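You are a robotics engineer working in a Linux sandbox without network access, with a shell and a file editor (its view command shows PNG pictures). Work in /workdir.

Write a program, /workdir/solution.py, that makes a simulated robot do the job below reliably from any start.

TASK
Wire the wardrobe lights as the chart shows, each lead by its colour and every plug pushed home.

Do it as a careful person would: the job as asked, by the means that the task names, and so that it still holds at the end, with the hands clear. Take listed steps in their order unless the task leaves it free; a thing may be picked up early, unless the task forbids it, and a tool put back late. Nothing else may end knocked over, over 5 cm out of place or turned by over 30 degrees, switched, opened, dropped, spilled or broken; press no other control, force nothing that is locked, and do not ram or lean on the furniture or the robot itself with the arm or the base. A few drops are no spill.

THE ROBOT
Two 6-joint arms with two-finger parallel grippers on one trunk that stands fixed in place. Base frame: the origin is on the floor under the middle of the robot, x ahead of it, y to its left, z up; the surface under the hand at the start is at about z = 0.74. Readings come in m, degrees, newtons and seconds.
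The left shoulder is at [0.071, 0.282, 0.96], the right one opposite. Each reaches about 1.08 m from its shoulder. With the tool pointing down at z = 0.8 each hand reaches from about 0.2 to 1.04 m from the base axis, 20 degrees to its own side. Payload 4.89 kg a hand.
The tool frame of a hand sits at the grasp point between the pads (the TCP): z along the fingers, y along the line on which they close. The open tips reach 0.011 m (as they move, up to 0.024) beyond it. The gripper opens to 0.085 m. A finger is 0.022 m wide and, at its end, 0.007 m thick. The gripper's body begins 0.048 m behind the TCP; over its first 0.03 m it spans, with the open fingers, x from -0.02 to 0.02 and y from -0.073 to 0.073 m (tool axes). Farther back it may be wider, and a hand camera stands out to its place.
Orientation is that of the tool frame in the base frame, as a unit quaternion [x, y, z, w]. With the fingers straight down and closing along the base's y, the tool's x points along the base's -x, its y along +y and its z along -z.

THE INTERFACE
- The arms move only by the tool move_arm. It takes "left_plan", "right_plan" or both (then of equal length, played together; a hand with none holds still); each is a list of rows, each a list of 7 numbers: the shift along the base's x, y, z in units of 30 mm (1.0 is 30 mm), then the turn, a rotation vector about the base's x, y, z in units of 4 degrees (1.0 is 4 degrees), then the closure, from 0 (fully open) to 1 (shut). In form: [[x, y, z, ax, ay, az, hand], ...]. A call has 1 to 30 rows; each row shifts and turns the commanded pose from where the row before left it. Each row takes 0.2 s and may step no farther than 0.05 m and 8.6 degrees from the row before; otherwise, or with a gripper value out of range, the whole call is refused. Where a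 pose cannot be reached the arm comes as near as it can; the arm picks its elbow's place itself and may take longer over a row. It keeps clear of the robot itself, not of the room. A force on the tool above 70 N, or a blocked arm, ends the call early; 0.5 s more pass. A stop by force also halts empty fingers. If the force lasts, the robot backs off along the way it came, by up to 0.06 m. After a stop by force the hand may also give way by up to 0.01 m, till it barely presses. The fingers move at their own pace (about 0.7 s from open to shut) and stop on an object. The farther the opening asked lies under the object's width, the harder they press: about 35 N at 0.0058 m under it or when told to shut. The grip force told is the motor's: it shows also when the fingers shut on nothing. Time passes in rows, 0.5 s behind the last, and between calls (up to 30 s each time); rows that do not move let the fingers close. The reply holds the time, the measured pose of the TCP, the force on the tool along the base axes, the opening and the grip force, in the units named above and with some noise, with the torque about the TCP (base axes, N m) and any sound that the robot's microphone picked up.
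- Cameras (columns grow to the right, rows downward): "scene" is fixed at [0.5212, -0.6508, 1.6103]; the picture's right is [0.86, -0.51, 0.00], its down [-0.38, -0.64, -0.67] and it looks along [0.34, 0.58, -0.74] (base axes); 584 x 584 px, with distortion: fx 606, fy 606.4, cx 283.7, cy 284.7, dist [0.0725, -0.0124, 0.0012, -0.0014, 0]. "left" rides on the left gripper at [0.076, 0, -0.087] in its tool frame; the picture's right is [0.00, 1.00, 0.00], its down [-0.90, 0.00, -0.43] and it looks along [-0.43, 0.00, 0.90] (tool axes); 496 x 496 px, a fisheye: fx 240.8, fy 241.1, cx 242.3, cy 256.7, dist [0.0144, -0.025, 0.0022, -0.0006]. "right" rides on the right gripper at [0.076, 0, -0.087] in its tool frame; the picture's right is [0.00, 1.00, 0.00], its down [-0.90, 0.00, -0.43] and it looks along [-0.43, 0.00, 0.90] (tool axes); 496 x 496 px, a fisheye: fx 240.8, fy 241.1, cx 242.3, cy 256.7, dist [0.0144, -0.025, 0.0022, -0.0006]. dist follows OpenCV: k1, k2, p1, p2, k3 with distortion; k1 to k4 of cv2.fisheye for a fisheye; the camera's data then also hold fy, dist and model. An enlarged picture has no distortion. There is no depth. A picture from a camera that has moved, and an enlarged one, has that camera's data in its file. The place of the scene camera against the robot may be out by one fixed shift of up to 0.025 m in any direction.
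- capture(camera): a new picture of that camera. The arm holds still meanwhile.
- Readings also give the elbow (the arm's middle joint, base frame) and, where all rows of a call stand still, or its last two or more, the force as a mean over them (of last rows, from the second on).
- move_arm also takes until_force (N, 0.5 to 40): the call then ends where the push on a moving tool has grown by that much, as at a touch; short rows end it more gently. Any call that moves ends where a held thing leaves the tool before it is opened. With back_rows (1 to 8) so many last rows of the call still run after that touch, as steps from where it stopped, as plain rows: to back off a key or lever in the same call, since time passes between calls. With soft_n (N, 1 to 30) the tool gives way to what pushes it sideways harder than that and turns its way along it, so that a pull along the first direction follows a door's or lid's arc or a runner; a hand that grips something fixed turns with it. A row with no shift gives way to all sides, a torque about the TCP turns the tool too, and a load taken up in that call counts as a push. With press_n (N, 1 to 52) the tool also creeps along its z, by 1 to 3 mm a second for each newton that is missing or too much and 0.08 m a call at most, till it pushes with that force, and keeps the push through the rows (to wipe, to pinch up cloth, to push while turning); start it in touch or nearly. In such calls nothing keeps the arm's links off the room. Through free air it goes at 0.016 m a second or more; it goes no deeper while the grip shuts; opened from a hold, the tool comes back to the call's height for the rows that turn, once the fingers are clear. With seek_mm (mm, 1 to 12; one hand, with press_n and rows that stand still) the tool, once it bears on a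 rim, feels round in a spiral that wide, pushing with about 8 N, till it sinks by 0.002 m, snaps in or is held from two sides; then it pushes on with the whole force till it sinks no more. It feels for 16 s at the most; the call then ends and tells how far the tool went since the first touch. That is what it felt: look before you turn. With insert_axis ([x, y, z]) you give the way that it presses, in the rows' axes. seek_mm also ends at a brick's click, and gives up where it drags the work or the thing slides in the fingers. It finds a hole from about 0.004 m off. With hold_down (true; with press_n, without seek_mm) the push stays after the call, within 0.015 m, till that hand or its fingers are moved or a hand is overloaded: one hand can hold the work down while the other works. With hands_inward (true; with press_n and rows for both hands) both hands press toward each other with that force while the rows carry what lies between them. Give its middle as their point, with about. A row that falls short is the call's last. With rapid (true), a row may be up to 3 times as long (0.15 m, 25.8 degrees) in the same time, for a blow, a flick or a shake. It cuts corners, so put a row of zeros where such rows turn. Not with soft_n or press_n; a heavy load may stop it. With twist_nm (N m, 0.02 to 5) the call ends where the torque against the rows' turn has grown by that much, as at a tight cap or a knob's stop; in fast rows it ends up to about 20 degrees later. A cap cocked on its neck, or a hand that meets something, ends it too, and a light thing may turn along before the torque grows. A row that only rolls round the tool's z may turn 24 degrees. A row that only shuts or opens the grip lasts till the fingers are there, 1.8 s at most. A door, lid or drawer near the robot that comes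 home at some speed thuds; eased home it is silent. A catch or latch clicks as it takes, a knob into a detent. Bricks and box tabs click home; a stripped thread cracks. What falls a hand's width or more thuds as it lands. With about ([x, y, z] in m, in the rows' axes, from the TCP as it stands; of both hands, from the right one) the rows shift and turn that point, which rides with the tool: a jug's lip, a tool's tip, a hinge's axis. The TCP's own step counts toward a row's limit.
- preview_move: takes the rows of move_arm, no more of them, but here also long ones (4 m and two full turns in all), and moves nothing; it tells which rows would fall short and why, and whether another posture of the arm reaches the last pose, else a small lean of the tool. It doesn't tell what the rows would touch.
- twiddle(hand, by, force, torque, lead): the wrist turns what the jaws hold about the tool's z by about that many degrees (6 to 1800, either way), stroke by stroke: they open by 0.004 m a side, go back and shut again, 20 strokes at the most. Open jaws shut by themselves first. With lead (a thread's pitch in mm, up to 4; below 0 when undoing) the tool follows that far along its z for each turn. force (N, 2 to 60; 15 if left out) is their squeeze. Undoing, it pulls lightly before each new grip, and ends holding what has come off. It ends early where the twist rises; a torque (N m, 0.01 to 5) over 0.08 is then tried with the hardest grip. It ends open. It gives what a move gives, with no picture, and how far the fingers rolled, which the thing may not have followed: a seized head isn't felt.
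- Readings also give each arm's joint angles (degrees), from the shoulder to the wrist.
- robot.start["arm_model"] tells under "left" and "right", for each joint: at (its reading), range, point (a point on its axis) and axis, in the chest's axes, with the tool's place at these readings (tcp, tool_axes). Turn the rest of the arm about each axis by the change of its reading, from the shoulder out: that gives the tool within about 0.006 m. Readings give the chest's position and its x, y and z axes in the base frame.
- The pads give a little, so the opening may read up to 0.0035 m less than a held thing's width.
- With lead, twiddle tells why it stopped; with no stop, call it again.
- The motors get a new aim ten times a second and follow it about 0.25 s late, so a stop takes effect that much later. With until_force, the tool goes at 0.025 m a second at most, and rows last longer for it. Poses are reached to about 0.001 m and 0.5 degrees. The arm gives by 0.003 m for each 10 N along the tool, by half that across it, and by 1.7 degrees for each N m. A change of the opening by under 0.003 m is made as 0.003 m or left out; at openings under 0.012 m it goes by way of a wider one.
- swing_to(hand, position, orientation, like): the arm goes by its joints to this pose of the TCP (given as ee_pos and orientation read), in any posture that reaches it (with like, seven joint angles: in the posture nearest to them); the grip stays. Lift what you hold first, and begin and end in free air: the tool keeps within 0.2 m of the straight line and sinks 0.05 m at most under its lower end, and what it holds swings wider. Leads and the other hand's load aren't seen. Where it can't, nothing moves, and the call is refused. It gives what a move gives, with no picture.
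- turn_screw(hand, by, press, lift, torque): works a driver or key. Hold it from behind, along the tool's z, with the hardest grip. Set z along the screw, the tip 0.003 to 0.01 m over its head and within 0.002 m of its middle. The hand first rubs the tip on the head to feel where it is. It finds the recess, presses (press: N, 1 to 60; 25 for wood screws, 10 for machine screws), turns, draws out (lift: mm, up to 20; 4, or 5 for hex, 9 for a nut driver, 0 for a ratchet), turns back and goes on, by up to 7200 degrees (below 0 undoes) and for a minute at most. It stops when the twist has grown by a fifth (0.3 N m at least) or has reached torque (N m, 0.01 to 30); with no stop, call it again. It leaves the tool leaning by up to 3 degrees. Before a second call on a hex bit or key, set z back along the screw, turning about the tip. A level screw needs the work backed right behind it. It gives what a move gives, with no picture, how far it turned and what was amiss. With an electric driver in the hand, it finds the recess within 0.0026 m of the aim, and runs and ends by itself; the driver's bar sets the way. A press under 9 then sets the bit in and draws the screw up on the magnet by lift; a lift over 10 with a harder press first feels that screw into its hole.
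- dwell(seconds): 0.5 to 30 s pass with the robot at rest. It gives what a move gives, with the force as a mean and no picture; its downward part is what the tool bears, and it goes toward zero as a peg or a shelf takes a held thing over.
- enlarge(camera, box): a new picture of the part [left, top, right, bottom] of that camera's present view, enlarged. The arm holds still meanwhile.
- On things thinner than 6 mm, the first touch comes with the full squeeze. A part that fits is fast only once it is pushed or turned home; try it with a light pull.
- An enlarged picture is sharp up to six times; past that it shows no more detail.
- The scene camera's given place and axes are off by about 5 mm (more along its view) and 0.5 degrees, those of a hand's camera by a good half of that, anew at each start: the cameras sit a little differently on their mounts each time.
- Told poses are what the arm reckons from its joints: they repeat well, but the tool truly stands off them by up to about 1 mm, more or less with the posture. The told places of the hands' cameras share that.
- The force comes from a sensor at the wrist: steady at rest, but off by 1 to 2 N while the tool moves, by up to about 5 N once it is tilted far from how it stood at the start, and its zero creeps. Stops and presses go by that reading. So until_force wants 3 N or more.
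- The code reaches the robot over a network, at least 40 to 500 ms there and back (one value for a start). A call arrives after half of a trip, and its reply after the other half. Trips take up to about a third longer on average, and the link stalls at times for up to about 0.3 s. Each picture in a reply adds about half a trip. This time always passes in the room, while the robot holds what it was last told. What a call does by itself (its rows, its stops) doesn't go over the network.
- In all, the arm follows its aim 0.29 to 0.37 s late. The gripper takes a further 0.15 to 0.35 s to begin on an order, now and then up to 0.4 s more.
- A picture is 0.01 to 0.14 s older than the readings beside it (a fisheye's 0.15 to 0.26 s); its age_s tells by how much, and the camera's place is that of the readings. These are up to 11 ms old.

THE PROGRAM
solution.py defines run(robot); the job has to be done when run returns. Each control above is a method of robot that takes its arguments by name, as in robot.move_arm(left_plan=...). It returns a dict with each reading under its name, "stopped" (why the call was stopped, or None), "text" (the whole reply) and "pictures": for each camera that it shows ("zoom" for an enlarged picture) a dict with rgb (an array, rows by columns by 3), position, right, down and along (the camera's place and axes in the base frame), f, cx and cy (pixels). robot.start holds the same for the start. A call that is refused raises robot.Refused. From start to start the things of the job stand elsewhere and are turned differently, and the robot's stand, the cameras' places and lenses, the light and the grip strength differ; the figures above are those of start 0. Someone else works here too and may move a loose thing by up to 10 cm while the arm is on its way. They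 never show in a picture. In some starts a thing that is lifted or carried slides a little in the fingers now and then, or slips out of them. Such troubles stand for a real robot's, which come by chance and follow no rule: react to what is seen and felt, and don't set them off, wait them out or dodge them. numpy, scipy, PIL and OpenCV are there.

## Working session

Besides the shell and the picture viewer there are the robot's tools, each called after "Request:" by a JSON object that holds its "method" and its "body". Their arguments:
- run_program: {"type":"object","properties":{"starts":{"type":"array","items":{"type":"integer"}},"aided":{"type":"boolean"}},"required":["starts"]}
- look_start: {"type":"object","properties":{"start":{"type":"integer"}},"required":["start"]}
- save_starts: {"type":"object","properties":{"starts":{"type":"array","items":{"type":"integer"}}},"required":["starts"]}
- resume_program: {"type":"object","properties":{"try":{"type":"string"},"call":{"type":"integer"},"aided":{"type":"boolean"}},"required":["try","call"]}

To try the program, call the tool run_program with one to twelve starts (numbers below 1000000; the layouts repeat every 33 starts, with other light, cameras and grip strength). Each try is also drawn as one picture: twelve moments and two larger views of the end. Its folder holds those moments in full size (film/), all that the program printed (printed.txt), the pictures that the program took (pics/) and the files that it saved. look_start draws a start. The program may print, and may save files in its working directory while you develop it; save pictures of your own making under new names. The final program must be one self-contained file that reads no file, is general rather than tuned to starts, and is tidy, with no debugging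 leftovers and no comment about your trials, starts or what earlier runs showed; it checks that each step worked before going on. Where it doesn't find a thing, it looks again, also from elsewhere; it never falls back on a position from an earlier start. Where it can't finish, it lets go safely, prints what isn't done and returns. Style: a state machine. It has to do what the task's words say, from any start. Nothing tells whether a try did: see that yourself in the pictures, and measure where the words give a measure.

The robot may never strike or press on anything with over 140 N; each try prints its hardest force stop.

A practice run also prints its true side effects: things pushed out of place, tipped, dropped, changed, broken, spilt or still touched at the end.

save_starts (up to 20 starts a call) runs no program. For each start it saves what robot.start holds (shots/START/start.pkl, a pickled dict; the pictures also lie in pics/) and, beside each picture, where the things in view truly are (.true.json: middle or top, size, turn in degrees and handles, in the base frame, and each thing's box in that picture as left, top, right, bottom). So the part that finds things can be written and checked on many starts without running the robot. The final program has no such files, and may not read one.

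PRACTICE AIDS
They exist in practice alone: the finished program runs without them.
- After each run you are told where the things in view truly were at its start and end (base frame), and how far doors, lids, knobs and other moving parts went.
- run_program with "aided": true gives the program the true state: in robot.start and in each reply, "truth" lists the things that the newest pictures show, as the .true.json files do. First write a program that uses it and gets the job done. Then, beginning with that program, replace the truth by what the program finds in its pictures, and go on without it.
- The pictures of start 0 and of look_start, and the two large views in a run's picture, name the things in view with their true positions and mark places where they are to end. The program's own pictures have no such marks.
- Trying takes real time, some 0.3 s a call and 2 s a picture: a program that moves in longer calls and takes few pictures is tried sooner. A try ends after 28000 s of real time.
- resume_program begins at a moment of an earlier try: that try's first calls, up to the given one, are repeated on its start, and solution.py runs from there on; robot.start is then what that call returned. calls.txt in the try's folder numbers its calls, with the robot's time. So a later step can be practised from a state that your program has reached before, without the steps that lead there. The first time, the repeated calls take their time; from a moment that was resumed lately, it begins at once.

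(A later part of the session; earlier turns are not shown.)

View /workdir/my/v.png

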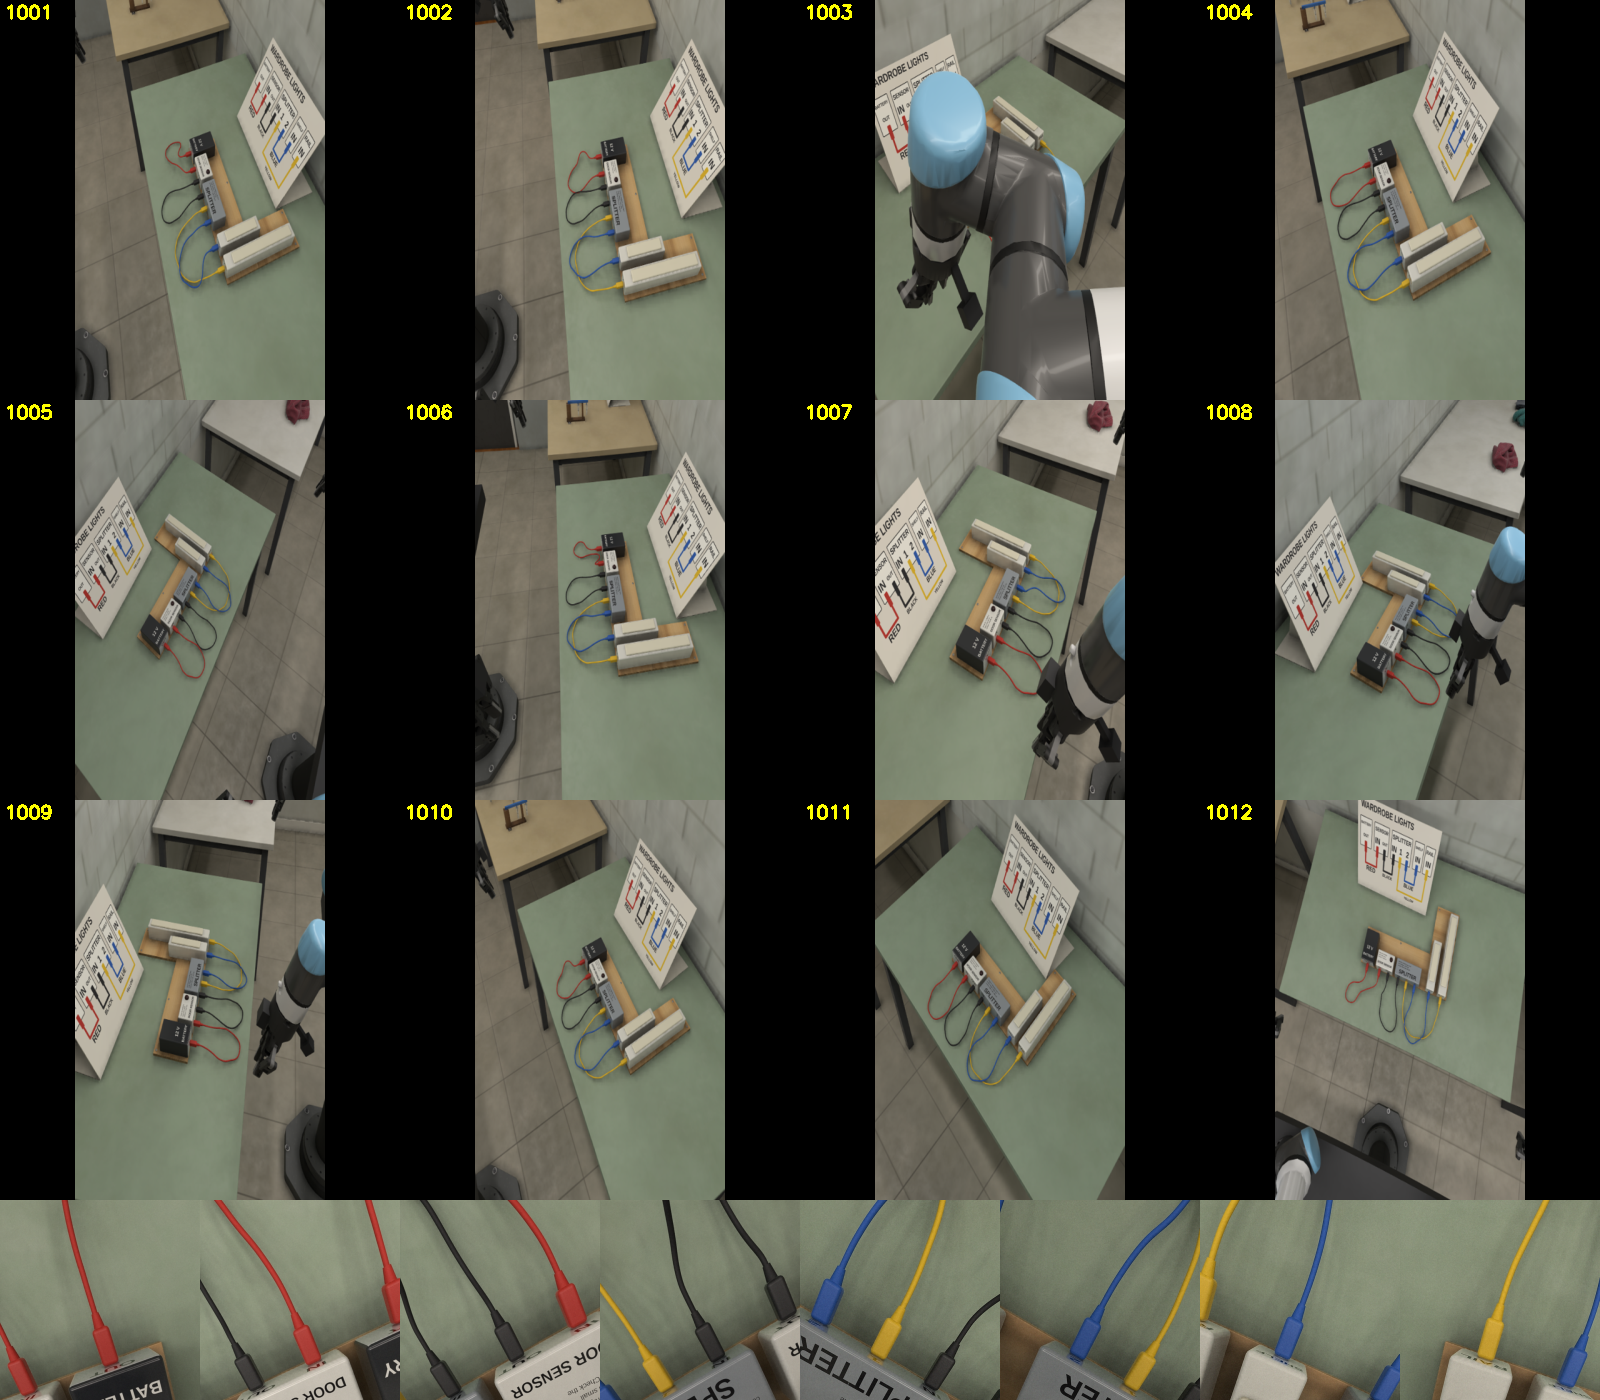

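Request:
{"method": "run_program", "body": {"starts": [1013,1014,1015,1016,1017,1018,1019,1020,1021,1022,1023,1024]}}

```text
start 1013: the program ran to its end; ended at 709 s after 352 calls; force stops 0; side effects: none; picture: runs/018_start1013/film.png
truly, at the start (base frame, m): red lead middle [0.829, 0.23, 0.743]; red plug middle [0.898, 0.342, 0.746], turned -64.0 degrees; red plug middle [0.96, 0.212, 0.746], turned -64.0 degrees; black lead middle [0.625, 0.272, 0.743]; black plug middle [0.751, 0.312, 0.746], turned -105.0 degrees; black plug middle [0.712, 0.173, 0.746], turned -105.0 degrees; yellow lead middle [0.783, -0.484, 0.743]; yellow plug middle [0.899, -0.421, 0.746], turned -95.0 degrees; yellow plug middle [0.887, -0.565, 0.746], turned -95.0 degrees; blue lead middle [0.781, -0.597, 0.744]; blue plug middle [0.843, -0.48, 0.746], turned -61.0 degrees; blue plug middle [0.912, -0.606, 0.746], turned -61.0 degrees
truly, at the end (base frame, m): red lead middle [0.635, 0.067, 0.754]; red plug middle [0.746, 0.105, 0.77], turned -90.0 degrees; red plug middle [0.746, 0.035, 0.77], turned -90.0 degrees; black lead middle [0.635, -0.048, 0.753]; black plug middle [0.745, -0.015, 0.769], turned -90.0 degrees; black plug middle [0.746, -0.073, 0.77], turned -90.0 degrees; yellow lead middle [0.64, -0.217, 0.755]; yellow plug middle [0.746, -0.12, 0.77], turned -90.0 degrees; yellow plug middle [0.745, -0.315, 0.769], turned -90.0 degrees; blue lead middle [0.635, -0.204, 0.752]; blue plug middle [0.745, -0.167, 0.77], turned -90.0 degrees; blue plug middle [0.745, -0.25, 0.769], turned -90.0 degrees
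All eight plugs are home.

start 1014: the program ran to its end; ended at 619 s after 324 calls; force stops 0; side effects: none; picture: runs/018_start1014/film.png
truly, at the start (base frame, m): red lead middle [0.994, 0.25, 0.747]; red plug middle [1.031, 0.289, 0.746], turned -49.0 degrees; red plug middle [1.112, 0.325, 0.746], turned -3.0 degrees; black lead middle [0.713, 0.362, 0.743]; black plug middle [0.842, 0.388, 0.746], turned -112.0 degrees; black plug middle [0.788, 0.254, 0.746], turned -112.0 degrees; yellow lead middle [0.685, -0.298, 0.743]; yellow plug middle [0.816, -0.311, 0.746], turned -129.0 degrees; yellow plug middle [0.726, -0.423, 0.746], turned -128.0 degrees; blue lead middle [0.959, -0.432, 0.743]; blue plug middle [1.053, -0.341, 0.746], turned -79.0 degrees; blue plug middle [1.081, -0.482, 0.746], turned -79.0 degrees
truly, at the end (base frame, m): red lead middle [0.763, 0.167, 0.758]; red plug middle [0.846, 0.155, 0.77], turned -91.0 degrees; red plug middle [0.846, 0.085, 0.77], turned -90.0 degrees; black lead middle [0.736, 0.002, 0.754]; black plug middle [0.846, 0.035, 0.77], turned -90.0 degrees; black plug middle [0.846, -0.023, 0.77], turned -90.0 degrees; yellow lead middle [0.741, -0.167, 0.753]; yellow plug middle [0.846, -0.07, 0.77], turned -90.0 degrees; yellow plug middle [0.846, -0.265, 0.77], turned -90.0 degrees; blue lead middle [0.735, -0.155, 0.755]; blue plug middle [0.846, -0.117, 0.77], turned -90.0 degrees; blue plug middle [0.846, -0.2, 0.77], turned -90.0 degrees
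All eight plugs are home.

start 1015: the program ran to its end; ended at 693 s after 325 calls; force stops 0; side effects: none; picture: runs/018_start1015/film.png
truly, at the start (base frame, m): red lead middle [0.851, 0.361, 0.743]; red plug middle [0.981, 0.381, 0.746], turned -114.0 degrees; red plug middle [0.922, 0.25, 0.746], turned -114.0 degrees; black lead middle [0.59, 0.196, 0.743]; black plug middle [0.708, 0.255, 0.746], turned -96.0 degrees; black plug middle [0.692, 0.112, 0.746], turned -96.0 degrees; yellow lead middle [0.555, -0.293, 0.742]; yellow plug middle [0.685, -0.271, 0.746], turned -113.0 degrees; yellow plug middle [0.628, -0.403, 0.746], turned -113.0 degrees; blue lead middle [0.922, -0.463, 0.743]; blue plug middle [1.006, -0.361, 0.746], turned -72.0 degrees; blue plug middle [1.049, -0.498, 0.746], turned -72.0 degrees
truly, at the end (base frame, m): red lead middle [0.635, 0.118, 0.754]; red plug middle [0.746, 0.155, 0.77], turned -91.0 degrees; red plug middle [0.746, 0.085, 0.77], turned -90.0 degrees; black lead middle [0.635, 0.002, 0.754]; black plug middle [0.746, 0.035, 0.77], turned -90.0 degrees; black plug middle [0.746, -0.023, 0.77], turned -90.0 degrees; yellow lead middle [0.641, -0.167, 0.753]; yellow plug middle [0.746, -0.07, 0.77], turned -90.0 degrees; yellow plug middle [0.746, -0.265, 0.77], turned -91.0 degrees; blue lead middle [0.635, -0.156, 0.755]; blue plug middle [0.746, -0.117, 0.77], turned -90.0 degrees; blue plug middle [0.746, -0.2, 0.77], turned -90.0 degrees
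All eight plugs are home.

start 1016: the program ran to its end; ended at 629 s after 320 calls; force stops 0; side effects: none; picture: runs/018_start1016/film.png
truly, at the start (base frame, m): red lead middle [0.904, 0.479, 0.743]; red plug middle [1.022, 0.538, 0.746], turned -96.0 degrees; red plug middle [1.006, 0.395, 0.746], turned -96.0 degrees; black lead middle [0.652, 0.464, 0.742]; black plug middle [0.778, 0.5, 0.746], turned -107.0 degrees; black plug middle [0.736, 0.363, 0.746], turned -107.0 degrees; yellow lead middle [0.633, -0.254, 0.74]; yellow plug middle [0.745, -0.184, 0.746], turned -91.0 degrees; yellow plug middle [0.742, -0.328, 0.746], turned -91.0 degrees; blue lead middle [0.866, -0.301, 0.743]; blue plug middle [0.994, -0.268, 0.746], turned -109.0 degrees; blue plug middle [0.947, -0.405, 0.746], turned -109.0 degrees
truly, at the end (base frame, m): red lead middle [0.735, 0.217, 0.754]; red plug middle [0.846, 0.255, 0.77], turned -90.0 degrees; red plug middle [0.846, 0.185, 0.77], turned -90.0 degrees; black lead middle [0.735, 0.102, 0.754]; black plug middle [0.846, 0.135, 0.77], turned -90.0 degrees; black plug middle [0.846, 0.077, 0.77], turned -90.0 degrees; yellow lead middle [0.741, -0.067, 0.753]; yellow plug middle [0.846, 0.03, 0.77], turned -90.0 degrees; yellow plug middle [0.846, -0.165, 0.77], turned -91.0 degrees; blue lead middle [0.735, -0.056, 0.754]; blue plug middle [0.846, -0.017, 0.77], turned -90.0 degrees; blue plug middle [0.846, -0.1, 0.77], turned -90.0 degrees
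All eight plugs are home.

start 1017: the program ran to its end; ended at 678 s after 330 calls; force stops 0; side effects: none; picture: runs/018_start1017/film.png
truly, at the start (base frame, m): red lead middle [0.822, 0.401, 0.743]; red plug middle [0.938, 0.463, 0.746], turned -95.0 degrees; red plug middle [0.926, 0.32, 0.746], turned -95.0 degrees; black lead middle [0.474, 0.305, 0.739]; black plug middle [0.571, 0.394, 0.746], turned -81.0 degrees; black plug middle [0.595, 0.252, 0.746], turned -81.0 degrees; yellow lead middle [0.618, -0.393, 0.743]; yellow plug middle [0.683, -0.278, 0.746], turned -63.0 degrees; yellow plug middle [0.75, -0.406, 0.746], turned -63.0 degrees; blue lead middle [0.872, -0.261, 0.743]; blue plug middle [1.009, -0.246, 0.746], turned -121.0 degrees; blue plug middle [0.935, -0.369, 0.746], turned -121.0 degrees
truly, at the end (base frame, m): red lead middle [0.585, 0.217, 0.754]; red plug middle [0.696, 0.255, 0.77], turned -90.0 degrees; red plug middle [0.696, 0.185, 0.77], turned -90.0 degrees; black lead middle [0.586, 0.102, 0.754]; black plug middle [0.696, 0.135, 0.77], turned -90.0 degrees; black plug middle [0.696, 0.077, 0.77], turned -90.0 degrees; yellow lead middle [0.591, -0.067, 0.753]; yellow plug middle [0.695, 0.03, 0.769], turned -90.0 degrees; yellow plug middle [0.696, -0.165, 0.77], turned -90.0 degrees; blue lead middle [0.585, -0.069, 0.755]; blue plug middle [0.696, -0.017, 0.77], turned -90.0 degrees; blue plug middle [0.696, -0.1, 0.77], turned -90.0 degrees
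All eight plugs are home.

start 1018: the program ran to its end; ended at 660 s after 323 calls; force stops 0; side effects: none; picture: runs/018_start1018/film.png
truly, at the start (base frame, m): red lead middle [0.823, 0.346, 0.746]; red plug middle [0.912, 0.417, 0.746], turned -75.0 degrees; red plug middle [0.949, 0.277, 0.746], turned -75.0 degrees; black lead middle [0.634, 0.474, 0.743]; black plug middle [0.765, 0.491, 0.746], turned -116.0 degrees; black plug middle [0.702, 0.361, 0.746], turned -116.0 degrees; yellow lead middle [0.52, -0.229, 0.739]; yellow plug middle [0.644, -0.185, 0.746], turned -103.0 degrees; yellow plug middle [0.611, -0.325, 0.746], turned -103.0 degrees; blue lead middle [0.795, -0.38, 0.743]; blue plug middle [0.909, -0.314, 0.746], turned -93.0 degrees; blue plug middle [0.902, -0.457, 0.746], turned -93.0 degrees
truly, at the end (base frame, m): red lead middle [0.64, 0.248, 0.757]; red plug middle [0.746, 0.255, 0.769], turned -90.0 degrees; red plug middle [0.746, 0.185, 0.77], turned -90.0 degrees; black lead middle [0.635, 0.102, 0.753]; black plug middle [0.745, 0.135, 0.769], turned -90.0 degrees; black plug middle [0.746, 0.077, 0.77], turned -90.0 degrees; yellow lead middle [0.641, -0.067, 0.753]; yellow plug middle [0.746, 0.03, 0.77], turned -90.0 degrees; yellow plug middle [0.746, -0.165, 0.77], turned -90.0 degrees; blue lead middle [0.635, -0.056, 0.754]; blue plug middle [0.745, -0.017, 0.769], turned -90.0 degrees; blue plug middle [0.746, -0.1, 0.77], turned -90.0 degrees
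All eight plugs are home.

start 1019: the program ran to its end; ended at 734 s after 339 calls; force stops 0; side effects: none; picture: runs/018_start1019/film.png
truly, at the start (base frame, m): red lead middle [0.724, 0.511, 0.743]; red plug middle [0.813, 0.607, 0.746], turned -76.0 degrees; red plug middle [0.848, 0.468, 0.746], turned -76.0 degrees; black lead middle [0.49, 0.406, 0.741]; black plug middle [0.609, 0.462, 0.746], turned -98.0 degrees; black plug middle [0.59, 0.32, 0.746], turned -97.0 degrees; yellow lead middle [0.498, -0.144, 0.742]; yellow plug middle [0.614, -0.081, 0.746], turned -95.0 degrees; yellow plug middle [0.603, -0.224, 0.746], turned -95.0 degrees; blue lead middle [0.933, -0.206, 0.743]; blue plug middle [1.071, -0.17, 0.746], turned -116.0 degrees; blue plug middle [1.007, -0.299, 0.746], turned -116.0 degrees
truly, at the end (base frame, m): red lead middle [0.585, 0.268, 0.753]; red plug middle [0.696, 0.305, 0.77], turned -91.0 degrees; red plug middle [0.695, 0.235, 0.769], turned -90.0 degrees; black lead middle [0.585, 0.153, 0.754]; black plug middle [0.696, 0.185, 0.77], turned -90.0 degrees; black plug middle [0.696, 0.127, 0.77], turned -90.0 degrees; yellow lead middle [0.591, -0.016, 0.752]; yellow plug middle [0.696, 0.08, 0.77], turned -90.0 degrees; yellow plug middle [0.695, -0.115, 0.769], turned -91.0 degrees; blue lead middle [0.587, -0.029, 0.754]; blue plug middle [0.695, 0.033, 0.769], turned -91.0 degrees; blue plug middle [0.696, -0.05, 0.77], turned -91.0 degrees
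All eight plugs are home.

start 1020: the program ran to its end; ended at 768 s after 356 calls; force stops 0; side effects: none; picture: runs/018_start1020/film.png
truly, at the start (base frame, m): red lead middle [0.716, 0.574, 0.743]; red plug middle [0.848, 0.574, 0.746], turned -123.0 degrees; red plug middle [0.769, 0.453, 0.746], turned -123.0 degrees; black lead middle [0.587, 0.548, 0.744]; black plug middle [0.717, 0.563, 0.747], turned -116.0 degrees; black plug middle [0.655, 0.433, 0.746], turned -117.0 degrees; yellow lead middle [0.564, -0.2, 0.743]; yellow plug middle [0.61, -0.076, 0.746], turned -53.0 degrees; yellow plug middle [0.695, -0.192, 0.746], turned -53.0 degrees; blue lead middle [0.702, -0.306, 0.743]; blue plug middle [0.813, -0.235, 0.746], turned -90.0 degrees; blue plug middle [0.812, -0.379, 0.746], turned -90.0 degrees
truly, at the end (base frame, m): red lead middle [0.585, 0.267, 0.754]; red plug middle [0.696, 0.305, 0.77], turned -90.0 degrees; red plug middle [0.696, 0.235, 0.77], turned -90.0 degrees; black lead middle [0.585, 0.158, 0.755]; black plug middle [0.695, 0.185, 0.771], turned -90.0 degrees; black plug middle [0.695, 0.127, 0.769], turned -90.0 degrees; yellow lead middle [0.593, -0.017, 0.753]; yellow plug middle [0.696, 0.08, 0.77], turned -90.0 degrees; yellow plug middle [0.696, -0.115, 0.77], turned -90.0 degrees; blue lead middle [0.585, -0.006, 0.755]; blue plug middle [0.696, 0.033, 0.77], turned -90.0 degrees; blue plug middle [0.696, -0.05, 0.77], turned -90.0 degrees
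All eight plugs are home.

start 1021: the program ran to its end; ended at 622 s after 323 calls; force stops 0; side effects: none; picture: runs/018_start1021/film.png
truly, at the start (base frame, m): red lead middle [0.897, 0.399, 0.743]; red plug middle [1.019, 0.448, 0.746], turned -101.0 degrees; red plug middle [0.991, 0.306, 0.746], turned -101.0 degrees; black lead middle [0.642, 0.389, 0.743]; black plug middle [0.769, 0.423, 0.746], turned -108.0 degrees; black plug middle [0.725, 0.286, 0.746], turned -108.0 degrees; yellow lead middle [0.642, -0.357, 0.743]; yellow plug middle [0.77, -0.328, 0.746], turned -110.0 degrees; yellow plug middle [0.721, -0.463, 0.746], turned -110.0 degrees; blue lead middle [0.909, -0.433, 0.743]; blue plug middle [0.978, -0.32, 0.746], turned -64.0 degrees; blue plug middle [1.04, -0.45, 0.746], turned -64.0 degrees
truly, at the end (base frame, m): red lead middle [0.685, 0.116, 0.754]; red plug middle [0.796, 0.155, 0.77], turned -89.0 degrees; red plug middle [0.795, 0.085, 0.769], turned -90.0 degrees; black lead middle [0.685, 0.001, 0.754]; black plug middle [0.796, 0.035, 0.77], turned -89.0 degrees; black plug middle [0.796, -0.023, 0.77], turned -90.0 degrees; yellow lead middle [0.691, -0.168, 0.752]; yellow plug middle [0.796, -0.07, 0.77], turned -90.0 degrees; yellow plug middle [0.795, -0.265, 0.769], turned -90.0 degrees; blue lead middle [0.685, -0.158, 0.754]; blue plug middle [0.795, -0.117, 0.769], turned -90.0 degrees; blue plug middle [0.796, -0.2, 0.77], turned -89.0 degrees
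All eight plugs are home.

start 1022: the program ran to its end; ended at 726 s after 376 calls; force stops 0; side effects: none; picture: runs/018_start1022/film.png
truly, at the start (base frame, m): red lead middle [0.805, 0.359, 0.743]; red plug middle [0.908, 0.44, 0.746], turned -85.0 degrees; red plug middle [0.922, 0.297, 0.746], turned -85.0 degrees; black lead middle [0.555, 0.308, 0.742]; black plug middle [0.64, 0.409, 0.746], turned -73.0 degrees; black plug middle [0.681, 0.271, 0.746], turned -73.0 degrees; yellow lead middle [0.787, -0.366, 0.743]; yellow plug middle [0.911, -0.312, 0.746], turned -99.0 degrees; yellow plug middle [0.881, -0.452, 0.746], turned -98.0 degrees; blue lead middle [0.777, -0.335, 0.744]; blue plug middle [0.89, -0.269, 0.746], turned -93.0 degrees; blue plug middle [0.884, -0.413, 0.746], turned -94.0 degrees
truly, at the end (base frame, m): red lead middle [0.635, 0.167, 0.753]; red plug middle [0.746, 0.205, 0.769], turned -90.0 degrees; red plug middle [0.745, 0.135, 0.769], turned -90.0 degrees; black lead middle [0.636, 0.052, 0.754]; black plug middle [0.746, 0.085, 0.77], turned -90.0 degrees; black plug middle [0.746, 0.027, 0.77], turned -90.0 degrees; yellow lead middle [0.641, -0.12, 0.752]; yellow plug middle [0.746, -0.02, 0.77], turned -90.0 degrees; yellow plug middle [0.745, -0.215, 0.77], turned -90.0 degrees; blue lead middle [0.635, -0.106, 0.754]; blue plug middle [0.746, -0.067, 0.77], turned -90.0 degrees; blue plug middle [0.745, -0.15, 0.769], turned -90.0 degrees
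All eight plugs are home.

start 1023: the program ran to its end; ended at 621 s after 317 calls; force stops 0; side effects: none; picture: runs/018_start1023/film.png
truly, at the start (base frame, m): red lead middle [0.796, 0.483, 0.743]; red plug middle [0.888, 0.577, 0.746], turned -78.0 degrees; red plug middle [0.919, 0.437, 0.746], turned -78.0 degrees; black lead middle [0.668, 0.406, 0.743]; black plug middle [0.787, 0.463, 0.747], turned -98.0 degrees; black plug middle [0.768, 0.32, 0.746], turned -98.0 degrees; yellow lead middle [0.592, -0.195, 0.741]; yellow plug middle [0.717, -0.152, 0.746], turned -104.0 degrees; yellow plug middle [0.682, -0.292, 0.746], turned -104.0 degrees; blue lead middle [0.871, -0.404, 0.743]; blue plug middle [0.951, -0.3, 0.746], turned -71.0 degrees; blue plug middle [0.999, -0.436, 0.746], turned -71.0 degrees
truly, at the end (base frame, m): red lead middle [0.685, 0.217, 0.753]; red plug middle [0.796, 0.255, 0.77], turned -90.0 degrees; red plug middle [0.796, 0.185, 0.77], turned -90.0 degrees; black lead middle [0.685, 0.106, 0.753]; black plug middle [0.796, 0.135, 0.769], turned -90.0 degrees; black plug middle [0.796, 0.077, 0.77], turned -90.0 degrees; yellow lead middle [0.691, -0.068, 0.753]; yellow plug middle [0.796, 0.03, 0.77], turned -90.0 degrees; yellow plug middle [0.796, -0.165, 0.77], turned -90.0 degrees; blue lead middle [0.685, -0.057, 0.755]; blue plug middle [0.796, -0.017, 0.77], turned -90.0 degrees; blue plug middle [0.796, -0.1, 0.77], turned -90.0 degrees
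All eight plugs are home.

start 1024: the program ran to its end; ended at 600 s after 316 calls; force stops 0; side effects: none; picture: runs/018_start1024/film.png
truly, at the start (base frame, m): red lead middle [0.823, 0.366, 0.743]; red plug middle [0.92, 0.448, 0.746], turned -80.0 degrees; red plug middle [0.946, 0.306, 0.746], turned -80.0 degrees; black lead middle [0.604, 0.366, 0.743]; black plug middle [0.718, 0.431, 0.746], turned -93.0 degrees; black plug middle [0.71, 0.288, 0.746], turned -93.0 degrees; yellow lead middle [0.579, -0.318, 0.743]; yellow plug middle [0.632, -0.197, 0.746], turned -57.0 degrees; yellow plug middle [0.711, -0.318, 0.746], turned -57.0 degrees; blue lead middle [0.922, -0.415, 0.743]; blue plug middle [0.976, -0.295, 0.746], turned -57.0 degrees; blue plug middle [1.054, -0.416, 0.746], turned -57.0 degrees
truly, at the end (base frame, m): red lead middle [0.634, 0.226, 0.754]; red plug middle [0.746, 0.255, 0.77], turned -90.0 degrees; red plug middle [0.746, 0.185, 0.77], turned -90.0 degrees; black lead middle [0.636, 0.102, 0.754]; black plug middle [0.746, 0.135, 0.77], turned -90.0 degrees; black plug middle [0.746, 0.077, 0.77], turned -90.0 degrees; yellow lead middle [0.641, -0.067, 0.753]; yellow plug middle [0.746, 0.03, 0.77], turned -90.0 degrees; yellow plug middle [0.746, -0.165, 0.77], turned -90.0 degrees; blue lead middle [0.635, -0.056, 0.755]; blue plug middle [0.746, -0.017, 0.77], turned -90.0 degrees; blue plug middle [0.746, -0.1, 0.77], turned -90.0 degrees
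All eight plugs are home.
```

```bash
cd /workdir && cmp solution.py my/final_v1.py && echo same && wc -l solution.py && grep -nE "open\(|pickle|truth|devlog|imwrite|\.save\(" solution.py | head
```

```text
same
1380 solution.py
```

Request:
{"method": "run_program", "body": {"starts": [1025,1026,1027,1028,1029,1030,1031,1032,1033,1036,1037,1055]}}

```text
start 1025: the program ran to its end; ended at 647 s after 326 calls; force stops 0; side effects: none; picture: runs/019_start1025/film.png
truly, at the start (base frame, m): red lead middle [0.821, 0.401, 0.743]; red plug middle [0.912, 0.453, 0.746], turned -81.0 degrees; red plug middle [0.935, 0.311, 0.746], turned -81.0 degrees; black lead middle [0.565, 0.369, 0.743]; black plug middle [0.665, 0.454, 0.746], turned -82.0 degrees; black plug middle [0.684, 0.312, 0.746], turned -82.0 degrees; yellow lead middle [0.474, -0.113, 0.739]; yellow plug middle [0.595, -0.061, 0.746], turned -100.0 degrees; yellow plug middle [0.569, -0.203, 0.746], turned -100.0 degrees; blue lead middle [0.886, -0.217, 0.743]; blue plug middle [1.016, -0.174, 0.746], turned -108.0 degrees; blue plug middle [0.972, -0.311, 0.746], turned -108.0 degrees
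truly, at the end (base frame, m): red lead middle [0.597, 0.311, 0.754]; red plug middle [0.696, 0.305, 0.77], turned -90.0 degrees; red plug middle [0.696, 0.235, 0.77], turned -90.0 degrees; black lead middle [0.586, 0.152, 0.754]; black plug middle [0.696, 0.185, 0.77], turned -90.0 degrees; black plug middle [0.696, 0.127, 0.77], turned -90.0 degrees; yellow lead middle [0.591, -0.017, 0.753]; yellow plug middle [0.696, 0.08, 0.77], turned -90.0 degrees; yellow plug middle [0.696, -0.115, 0.77], turned -90.0 degrees; blue lead middle [0.585, -0.016, 0.755]; blue plug middle [0.696, 0.033, 0.77], turned -90.0 degrees; blue plug middle [0.696, -0.05, 0.77], turned -90.0 degrees
All eight plugs are home.

start 1026: the program ran to its end; ended at 633 s after 322 calls; force stops 0; side effects: none; picture: runs/019_start1026/film.png
truly, at the start (base frame, m): red lead middle [0.977, 0.336, 0.743]; red plug middle [1.085, 0.411, 0.746], turned -88.0 degrees; red plug middle [1.089, 0.267, 0.746], turned -88.0 degrees; black lead middle [0.674, 0.35, 0.743]; black plug middle [0.8, 0.388, 0.746], turned -106.0 degrees; black plug middle [0.76, 0.249, 0.746], turned -106.0 degrees; yellow lead middle [0.674, -0.258, 0.743]; yellow plug middle [0.761, -0.159, 0.746], turned -75.0 degrees; yellow plug middle [0.799, -0.298, 0.746], turned -74.0 degrees; blue lead middle [0.878, -0.434, 0.743]; blue plug middle [0.957, -0.328, 0.746], turned -70.0 degrees; blue plug middle [1.007, -0.463, 0.746], turned -70.0 degrees
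truly, at the end (base frame, m): red lead middle [0.735, 0.167, 0.754]; red plug middle [0.846, 0.205, 0.77], turned -90.0 degrees; red plug middle [0.846, 0.135, 0.769], turned -90.0 degrees; black lead middle [0.735, 0.051, 0.753]; black plug middle [0.845, 0.085, 0.769], turned -90.0 degrees; black plug middle [0.846, 0.027, 0.77], turned -90.0 degrees; yellow lead middle [0.741, -0.117, 0.753]; yellow plug middle [0.846, -0.02, 0.77], turned -90.0 degrees; yellow plug middle [0.846, -0.215, 0.77], turned -90.0 degrees; blue lead middle [0.735, -0.107, 0.755]; blue plug middle [0.846, -0.067, 0.77], turned -90.0 degrees; blue plug middle [0.846, -0.15, 0.77], turned -90.0 degrees
All eight plugs are home.

start 1027: the program ran to its end; ended at 660 s after 318 calls; force stops 0; side effects: none; picture: runs/019_start1027/film.png
truly, at the start (base frame, m): red lead middle [0.839, 0.482, 0.743]; red plug middle [0.971, 0.482, 0.746], turned -123.0 degrees; red plug middle [0.892, 0.362, 0.746], turned -123.0 degrees; black lead middle [0.584, 0.286, 0.743]; black plug middle [0.653, 0.398, 0.746], turned -65.0 degrees; black plug middle [0.714, 0.268, 0.746], turned -65.0 degrees; yellow lead middle [0.528, -0.233, 0.74]; yellow plug middle [0.649, -0.181, 0.746], turned -100.0 degrees; yellow plug middle [0.625, -0.322, 0.746], turned -100.0 degrees; blue lead middle [0.956, -0.256, 0.743]; blue plug middle [1.096, -0.25, 0.746], turned -126.0 degrees; blue plug middle [1.011, -0.366, 0.746], turned -126.0 degrees
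truly, at the end (base frame, m): red lead middle [0.635, 0.217, 0.754]; red plug middle [0.746, 0.255, 0.77], turned -90.0 degrees; red plug middle [0.746, 0.185, 0.77], turned -90.0 degrees; black lead middle [0.636, 0.102, 0.754]; black plug middle [0.746, 0.135, 0.77], turned -90.0 degrees; black plug middle [0.746, 0.077, 0.77], turned -90.0 degrees; yellow lead middle [0.641, -0.067, 0.753]; yellow plug middle [0.746, 0.03, 0.77], turned -90.0 degrees; yellow plug middle [0.746, -0.165, 0.77], turned -90.0 degrees; blue lead middle [0.636, -0.074, 0.755]; blue plug middle [0.746, -0.017, 0.77], turned -90.0 degrees; blue plug middle [0.746, -0.1, 0.77], turned -90.0 degrees
All eight plugs are home.

start 1028: the program ran to its end; ended at 663 s after 324 calls; force stops 0; side effects: none; picture: runs/019_start1028/film.png
truly, at the start (base frame, m): red lead middle [0.853, 0.352, 0.743]; red plug middle [0.949, 0.442, 0.746], turned -80.0 degrees; red plug middle [0.974, 0.301, 0.746], turned -80.0 degrees; black lead middle [0.662, 0.437, 0.743]; black plug middle [0.793, 0.429, 0.746], turned -127.0 degrees; black plug middle [0.707, 0.313, 0.746], turned -127.0 degrees; yellow lead middle [0.629, -0.29, 0.743]; yellow plug middle [0.708, -0.184, 0.746], turned -70.0 degrees; yellow plug middle [0.757, -0.32, 0.746], turned -70.0 degrees; blue lead middle [0.952, -0.393, 0.743]; blue plug middle [1.043, -0.297, 0.746], turned -77.0 degrees; blue plug middle [1.076, -0.437, 0.746], turned -77.0 degrees
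truly, at the end (base frame, m): red lead middle [0.635, 0.167, 0.754]; red plug middle [0.746, 0.205, 0.77], turned -90.0 degrees; red plug middle [0.746, 0.135, 0.77], turned -90.0 degrees; black lead middle [0.636, 0.052, 0.754]; black plug middle [0.746, 0.085, 0.77], turned -90.0 degrees; black plug middle [0.746, 0.027, 0.77], turned -90.0 degrees; yellow lead middle [0.641, -0.117, 0.753]; yellow plug middle [0.746, -0.02, 0.77], turned -90.0 degrees; yellow plug middle [0.746, -0.215, 0.77], turned -90.0 degrees; blue lead middle [0.635, -0.106, 0.755]; blue plug middle [0.746, -0.067, 0.77], turned -90.0 degrees; blue plug middle [0.746, -0.15, 0.77], turned -90.0 degrees
All eight plugs are home.

start 1029: the program ran to its end; ended at 659 s after 318 calls; force stops 0; side effects: none; picture: runs/019_start1029/film.png
truly, at the start (base frame, m): red lead middle [0.909, 0.374, 0.743]; red plug middle [1.036, 0.411, 0.746], turned -107.0 degrees; red plug middle [0.994, 0.273, 0.746], turned -107.0 degrees; black lead middle [0.704, 0.16, 0.743]; black plug middle [0.78, 0.268, 0.746], turned -68.0 degrees; black plug middle [0.834, 0.134, 0.746], turned -68.0 degrees; yellow lead middle [0.642, -0.271, 0.741]; yellow plug middle [0.772, -0.25, 0.746], turned -114.0 degrees; yellow plug middle [0.713, -0.382, 0.746], turned -114.0 degrees; blue lead middle [0.979, -0.373, 0.743]; blue plug middle [1.107, -0.335, 0.746], turned -106.0 degrees; blue plug middle [1.063, -0.472, 0.746], turned -107.0 degrees
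truly, at the end (base frame, m): red lead middle [0.735, 0.117, 0.754]; red plug middle [0.846, 0.155, 0.77], turned -90.0 degrees; red plug middle [0.846, 0.085, 0.77], turned -90.0 degrees; black lead middle [0.736, 0.002, 0.754]; black plug middle [0.846, 0.035, 0.77], turned -90.0 degrees; black plug middle [0.846, -0.023, 0.77], turned -90.0 degrees; yellow lead middle [0.741, -0.167, 0.752]; yellow plug middle [0.845, -0.07, 0.769], turned -90.0 degrees; yellow plug middle [0.845, -0.265, 0.769], turned -90.0 degrees; blue lead middle [0.735, -0.156, 0.755]; blue plug middle [0.846, -0.117, 0.77], turned -90.0 degrees; blue plug middle [0.846, -0.2, 0.77], turned -90.0 degrees
All eight plugs are home.

start 1030: the program ran to its end; ended at 668 s after 320 calls; force stops 0; side effects: none; picture: runs/019_start1030/film.png
truly, at the start (base frame, m): red lead middle [0.787, 0.327, 0.743]; red plug middle [0.838, 0.449, 0.746], turned -56.0 degrees; red plug middle [0.919, 0.33, 0.746], turned -56.0 degrees; black lead middle [0.604, 0.212, 0.743]; black plug middle [0.657, 0.333, 0.746], turned -57.0 degrees; black plug middle [0.736, 0.213, 0.746], turned -57.0 degrees; yellow lead middle [0.609, -0.297, 0.743]; yellow plug middle [0.701, -0.203, 0.746], turned -78.0 degrees; yellow plug middle [0.732, -0.343, 0.746], turned -78.0 degrees; blue lead middle [0.799, -0.503, 0.743]; blue plug middle [0.849, -0.381, 0.746], turned -55.0 degrees; blue plug middle [0.931, -0.499, 0.746], turned -55.0 degrees
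truly, at the end (base frame, m): red lead middle [0.635, 0.167, 0.753]; red plug middle [0.746, 0.205, 0.77], turned -90.0 degrees; red plug middle [0.746, 0.135, 0.769], turned -90.0 degrees; black lead middle [0.635, 0.051, 0.754]; black plug middle [0.746, 0.085, 0.77], turned -90.0 degrees; black plug middle [0.745, 0.027, 0.769], turned -90.0 degrees; yellow lead middle [0.641, -0.117, 0.753]; yellow plug middle [0.746, -0.02, 0.77], turned -90.0 degrees; yellow plug middle [0.746, -0.215, 0.77], turned -90.0 degrees; blue lead middle [0.635, -0.106, 0.755]; blue plug middle [0.746, -0.067, 0.77], turned -90.0 degrees; blue plug middle [0.746, -0.15, 0.77], turned -90.0 degrees
All eight plugs are home.

start 1031: the program ran to its end; ended at 668 s after 341 calls; force stops 0; side effects: none; picture: runs/019_start1031/film.png
truly, at the start (base frame, m): red lead middle [0.932, 0.271, 0.743]; red plug middle [1.044, 0.308, 0.746], turned -96.0 degrees; red plug middle [1.028, 0.165, 0.746], turned -96.0 degrees; black lead middle [0.674, 0.292, 0.743]; black plug middle [0.793, 0.348, 0.746], turned -98.0 degrees; black plug middle [0.773, 0.205, 0.746], turned -98.0 degrees; yellow lead middle [0.716, -0.353, 0.744]; yellow plug middle [0.765, -0.231, 0.746], turned -55.0 degrees; yellow plug middle [0.849, -0.349, 0.747], turned -55.0 degrees; blue lead middle [0.843, -0.384, 0.743]; blue plug middle [0.965, -0.336, 0.746], turned -102.0 degrees; blue plug middle [0.936, -0.477, 0.746], turned -102.0 degrees
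truly, at the end (base frame, m): red lead middle [0.688, 0.144, 0.754]; red plug middle [0.796, 0.155, 0.77], turned -90.0 degrees; red plug middle [0.796, 0.085, 0.77], turned -90.0 degrees; black lead middle [0.685, 0.002, 0.754]; black plug middle [0.796, 0.035, 0.77], turned -90.0 degrees; black plug middle [0.796, -0.023, 0.77], turned -90.0 degrees; yellow lead middle [0.693, -0.169, 0.753]; yellow plug middle [0.796, -0.07, 0.77], turned -90.0 degrees; yellow plug middle [0.796, -0.265, 0.77], turned -90.0 degrees; blue lead middle [0.685, -0.156, 0.754]; blue plug middle [0.796, -0.117, 0.77], turned -90.0 degrees; blue plug middle [0.796, -0.2, 0.77], turned -90.0 degrees
All eight plugs are home.

start 1032: the program ran to its end; ended at 642 s after 319 calls; force stops 0; side effects: none; picture: runs/019_start1032/film.png
truly, at the start (base frame, m): red lead middle [0.807, 0.514, 0.743]; red plug middle [0.921, 0.58, 0.746], turned -93.0 degrees; red plug middle [0.913, 0.436, 0.746], turned -93.0 degrees; black lead middle [0.649, 0.255, 0.743]; black plug middle [0.729, 0.359, 0.746], turned -70.0 degrees; black plug middle [0.777, 0.224, 0.746], turned -70.0 degrees; yellow lead middle [0.658, -0.287, 0.743]; yellow plug middle [0.777, -0.232, 0.746], turned -99.0 degrees; yellow plug middle [0.756, -0.375, 0.746], turned -99.0 degrees; blue lead middle [0.844, -0.357, 0.743]; blue plug middle [0.909, -0.242, 0.746], turned -63.0 degrees; blue plug middle [0.975, -0.37, 0.746], turned -63.0 degrees
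truly, at the end (base frame, m): red lead middle [0.685, 0.217, 0.754]; red plug middle [0.796, 0.255, 0.77], turned -90.0 degrees; red plug middle [0.796, 0.185, 0.77], turned -90.0 degrees; black lead middle [0.686, 0.102, 0.754]; black plug middle [0.796, 0.135, 0.77], turned -90.0 degrees; black plug middle [0.796, 0.077, 0.77], turned -90.0 degrees; yellow lead middle [0.691, -0.067, 0.753]; yellow plug middle [0.796, 0.03, 0.77], turned -90.0 degrees; yellow plug middle [0.796, -0.165, 0.77], turned -90.0 degrees; blue lead middle [0.685, -0.056, 0.755]; blue plug middle [0.796, -0.017, 0.77], turned -90.0 degrees; blue plug middle [0.796, -0.1, 0.77], turned -90.0 degrees
All eight plugs are home.

start 1033: the program ran to its end; ended at 695 s after 322 calls; force stops 0; side effects: none; picture: runs/019_start1033/film.png
truly, at the start (base frame, m): red lead middle [0.905, 0.314, 0.743]; red plug middle [1.011, 0.386, 0.746], turned -88.0 degrees; red plug middle [1.017, 0.242, 0.746], turned -88.0 degrees; black lead middle [0.73, 0.374, 0.743]; black plug middle [0.848, 0.433, 0.746], turned -96.0 degrees; black plug middle [0.832, 0.29, 0.747], turned -96.0 degrees; yellow lead middle [0.626, -0.395, 0.743]; yellow plug middle [0.714, -0.296, 0.746], turned -75.0 degrees; yellow plug middle [0.751, -0.435, 0.746], turned -75.0 degrees; blue lead middle [0.882, -0.503, 0.743]; blue plug middle [0.961, -0.398, 0.746], turned -70.0 degrees; blue plug middle [1.01, -0.533, 0.746], turned -70.0 degrees
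truly, at the end (base frame, m): red lead middle [0.687, 0.122, 0.754]; red plug middle [0.796, 0.155, 0.77], turned -90.0 degrees; red plug middle [0.796, 0.085, 0.77], turned -90.0 degrees; black lead middle [0.686, 0.002, 0.754]; black plug middle [0.796, 0.035, 0.77], turned -90.0 degrees; black plug middle [0.796, -0.023, 0.77], turned -90.0 degrees; yellow lead middle [0.691, -0.167, 0.753]; yellow plug middle [0.796, -0.07, 0.77], turned -90.0 degrees; yellow plug middle [0.796, -0.265, 0.77], turned -90.0 degrees; blue lead middle [0.685, -0.156, 0.755]; blue plug middle [0.796, -0.117, 0.77], turned -90.0 degrees; blue plug middle [0.796, -0.2, 0.77], turned -90.0 degrees
All eight plugs are home.

start 1036: the program ran to its end; ended at 799 s after 421 calls; force stops 0; side effects: none; picture: runs/019_start1036/film.png
truly, at the start (base frame, m): red lead middle [0.826, 0.357, 0.743]; red plug middle [0.958, 0.361, 0.746], turned -122.0 degrees; red plug middle [0.883, 0.238, 0.746], turned -122.0 degrees; black lead middle [0.605, 0.276, 0.743]; black plug middle [0.662, 0.386, 0.746], turned -55.0 degrees; black plug middle [0.744, 0.268, 0.746], turned -56.0 degrees; yellow lead middle [0.473, -0.347, 0.739]; yellow plug middle [0.586, -0.279, 0.746], turned -92.0 degrees; yellow plug middle [0.581, -0.423, 0.746], turned -92.0 degrees; blue lead middle [0.803, -0.427, 0.743]; blue plug middle [0.874, -0.316, 0.746], turned -66.0 degrees; blue plug middle [0.933, -0.448, 0.746], turned -66.0 degrees
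truly, at the end (base frame, m): red lead middle [0.588, 0.16, 0.754]; red plug middle [0.696, 0.205, 0.77], turned -90.0 degrees; red plug middle [0.696, 0.135, 0.77], turned -89.0 degrees; black lead middle [0.665, 0.096, 0.764]; black plug middle [0.696, 0.085, 0.77], turned 91.0 degrees; black plug middle [0.696, 0.027, 0.77], turned -89.0 degrees; yellow lead middle [0.591, -0.117, 0.753]; yellow plug middle [0.696, -0.02, 0.77], turned -90.0 degrees; yellow plug middle [0.696, -0.215, 0.77], turned -90.0 degrees; blue lead middle [0.585, -0.107, 0.755]; blue plug middle [0.696, -0.067, 0.77], turned -90.0 degrees; blue plug middle [0.696, -0.15, 0.77], turned -90.0 degrees
All eight plugs are home.

start 1037: the program ran to its end; ended at 777 s after 358 calls; force stops 0; side effects: none; picture: runs/019_start1037/film.png
truly, at the start (base frame, m): red lead middle [0.8, 0.421, 0.743]; red plug middle [0.902, 0.503, 0.746], turned -84.0 degrees; red plug middle [0.919, 0.36, 0.746], turned -87.0 degrees; black lead middle [0.682, 0.38, 0.743]; black plug middle [0.738, 0.498, 0.746], turned -58.0 degrees; black plug middle [0.814, 0.376, 0.747], turned -59.0 degrees; yellow lead middle [0.639, -0.114, 0.743]; yellow plug middle [0.764, -0.07, 0.746], turned -104.0 degrees; yellow plug middle [0.73, -0.21, 0.746], turned -104.0 degrees; blue lead middle [0.932, -0.219, 0.743]; blue plug middle [1.064, -0.219, 0.746], turned -123.0 degrees; blue plug middle [0.985, -0.339, 0.746], turned -123.0 degrees
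truly, at the end (base frame, m): red lead middle [0.685, 0.27, 0.753]; red plug middle [0.796, 0.305, 0.77], turned -90.0 degrees; red plug middle [0.796, 0.235, 0.77], turned -90.0 degrees; black lead middle [0.685, 0.158, 0.754]; black plug middle [0.796, 0.185, 0.77], turned -90.0 degrees; black plug middle [0.795, 0.127, 0.77], turned -90.0 degrees; yellow lead middle [0.691, -0.017, 0.753]; yellow plug middle [0.796, 0.08, 0.77], turned -90.0 degrees; yellow plug middle [0.796, -0.115, 0.77], turned -90.0 degrees; blue lead middle [0.685, -0.006, 0.755]; blue plug middle [0.796, 0.033, 0.77], turned -90.0 degrees; blue plug middle [0.796, -0.05, 0.77], turned -90.0 degrees
All eight plugs are home.

start 1055: the program ran to its end; ended at 860 s after 426 calls; force stops 0; side effects: none; picture: runs/019_start1055/film.png
truly, at the start (base frame, m): red lead middle [0.805, 0.359, 0.743]; red plug middle [0.908, 0.44, 0.746], turned -85.0 degrees; red plug middle [0.922, 0.297, 0.746], turned -85.0 degrees; black lead middle [0.555, 0.308, 0.742]; black plug middle [0.64, 0.409, 0.746], turned -73.0 degrees; black plug middle [0.681, 0.271, 0.746], turned -73.0 degrees; yellow lead middle [0.787, -0.366, 0.743]; yellow plug middle [0.911, -0.312, 0.746], turned -99.0 degrees; yellow plug middle [0.881, -0.452, 0.746], turned -98.0 degrees; blue lead middle [0.777, -0.335, 0.744]; blue plug middle [0.89, -0.269, 0.746], turned -93.0 degrees; blue plug middle [0.884, -0.413, 0.746], turned -94.0 degrees
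truly, at the end (base frame, m): red lead middle [0.635, 0.167, 0.754]; red plug middle [0.746, 0.205, 0.77], turned -90.0 degrees; red plug middle [0.746, 0.135, 0.77], turned -90.0 degrees; black lead middle [0.636, 0.052, 0.754]; black plug middle [0.746, 0.085, 0.77], turned -90.0 degrees; black plug middle [0.746, 0.027, 0.77], turned -90.0 degrees; yellow lead middle [0.662, -0.161, 0.753]; yellow plug middle [0.745, -0.021, 0.77], turned -87.0 degrees; yellow plug middle [0.744, -0.216, 0.77], turned -88.0 degrees; blue lead middle [0.663, -0.123, 0.769]; blue plug middle [0.746, -0.15, 0.77], turned 90.0 degrees; blue plug middle [0.746, -0.067, 0.77], turned -90.0 degrees
All eight plugs are home.
```

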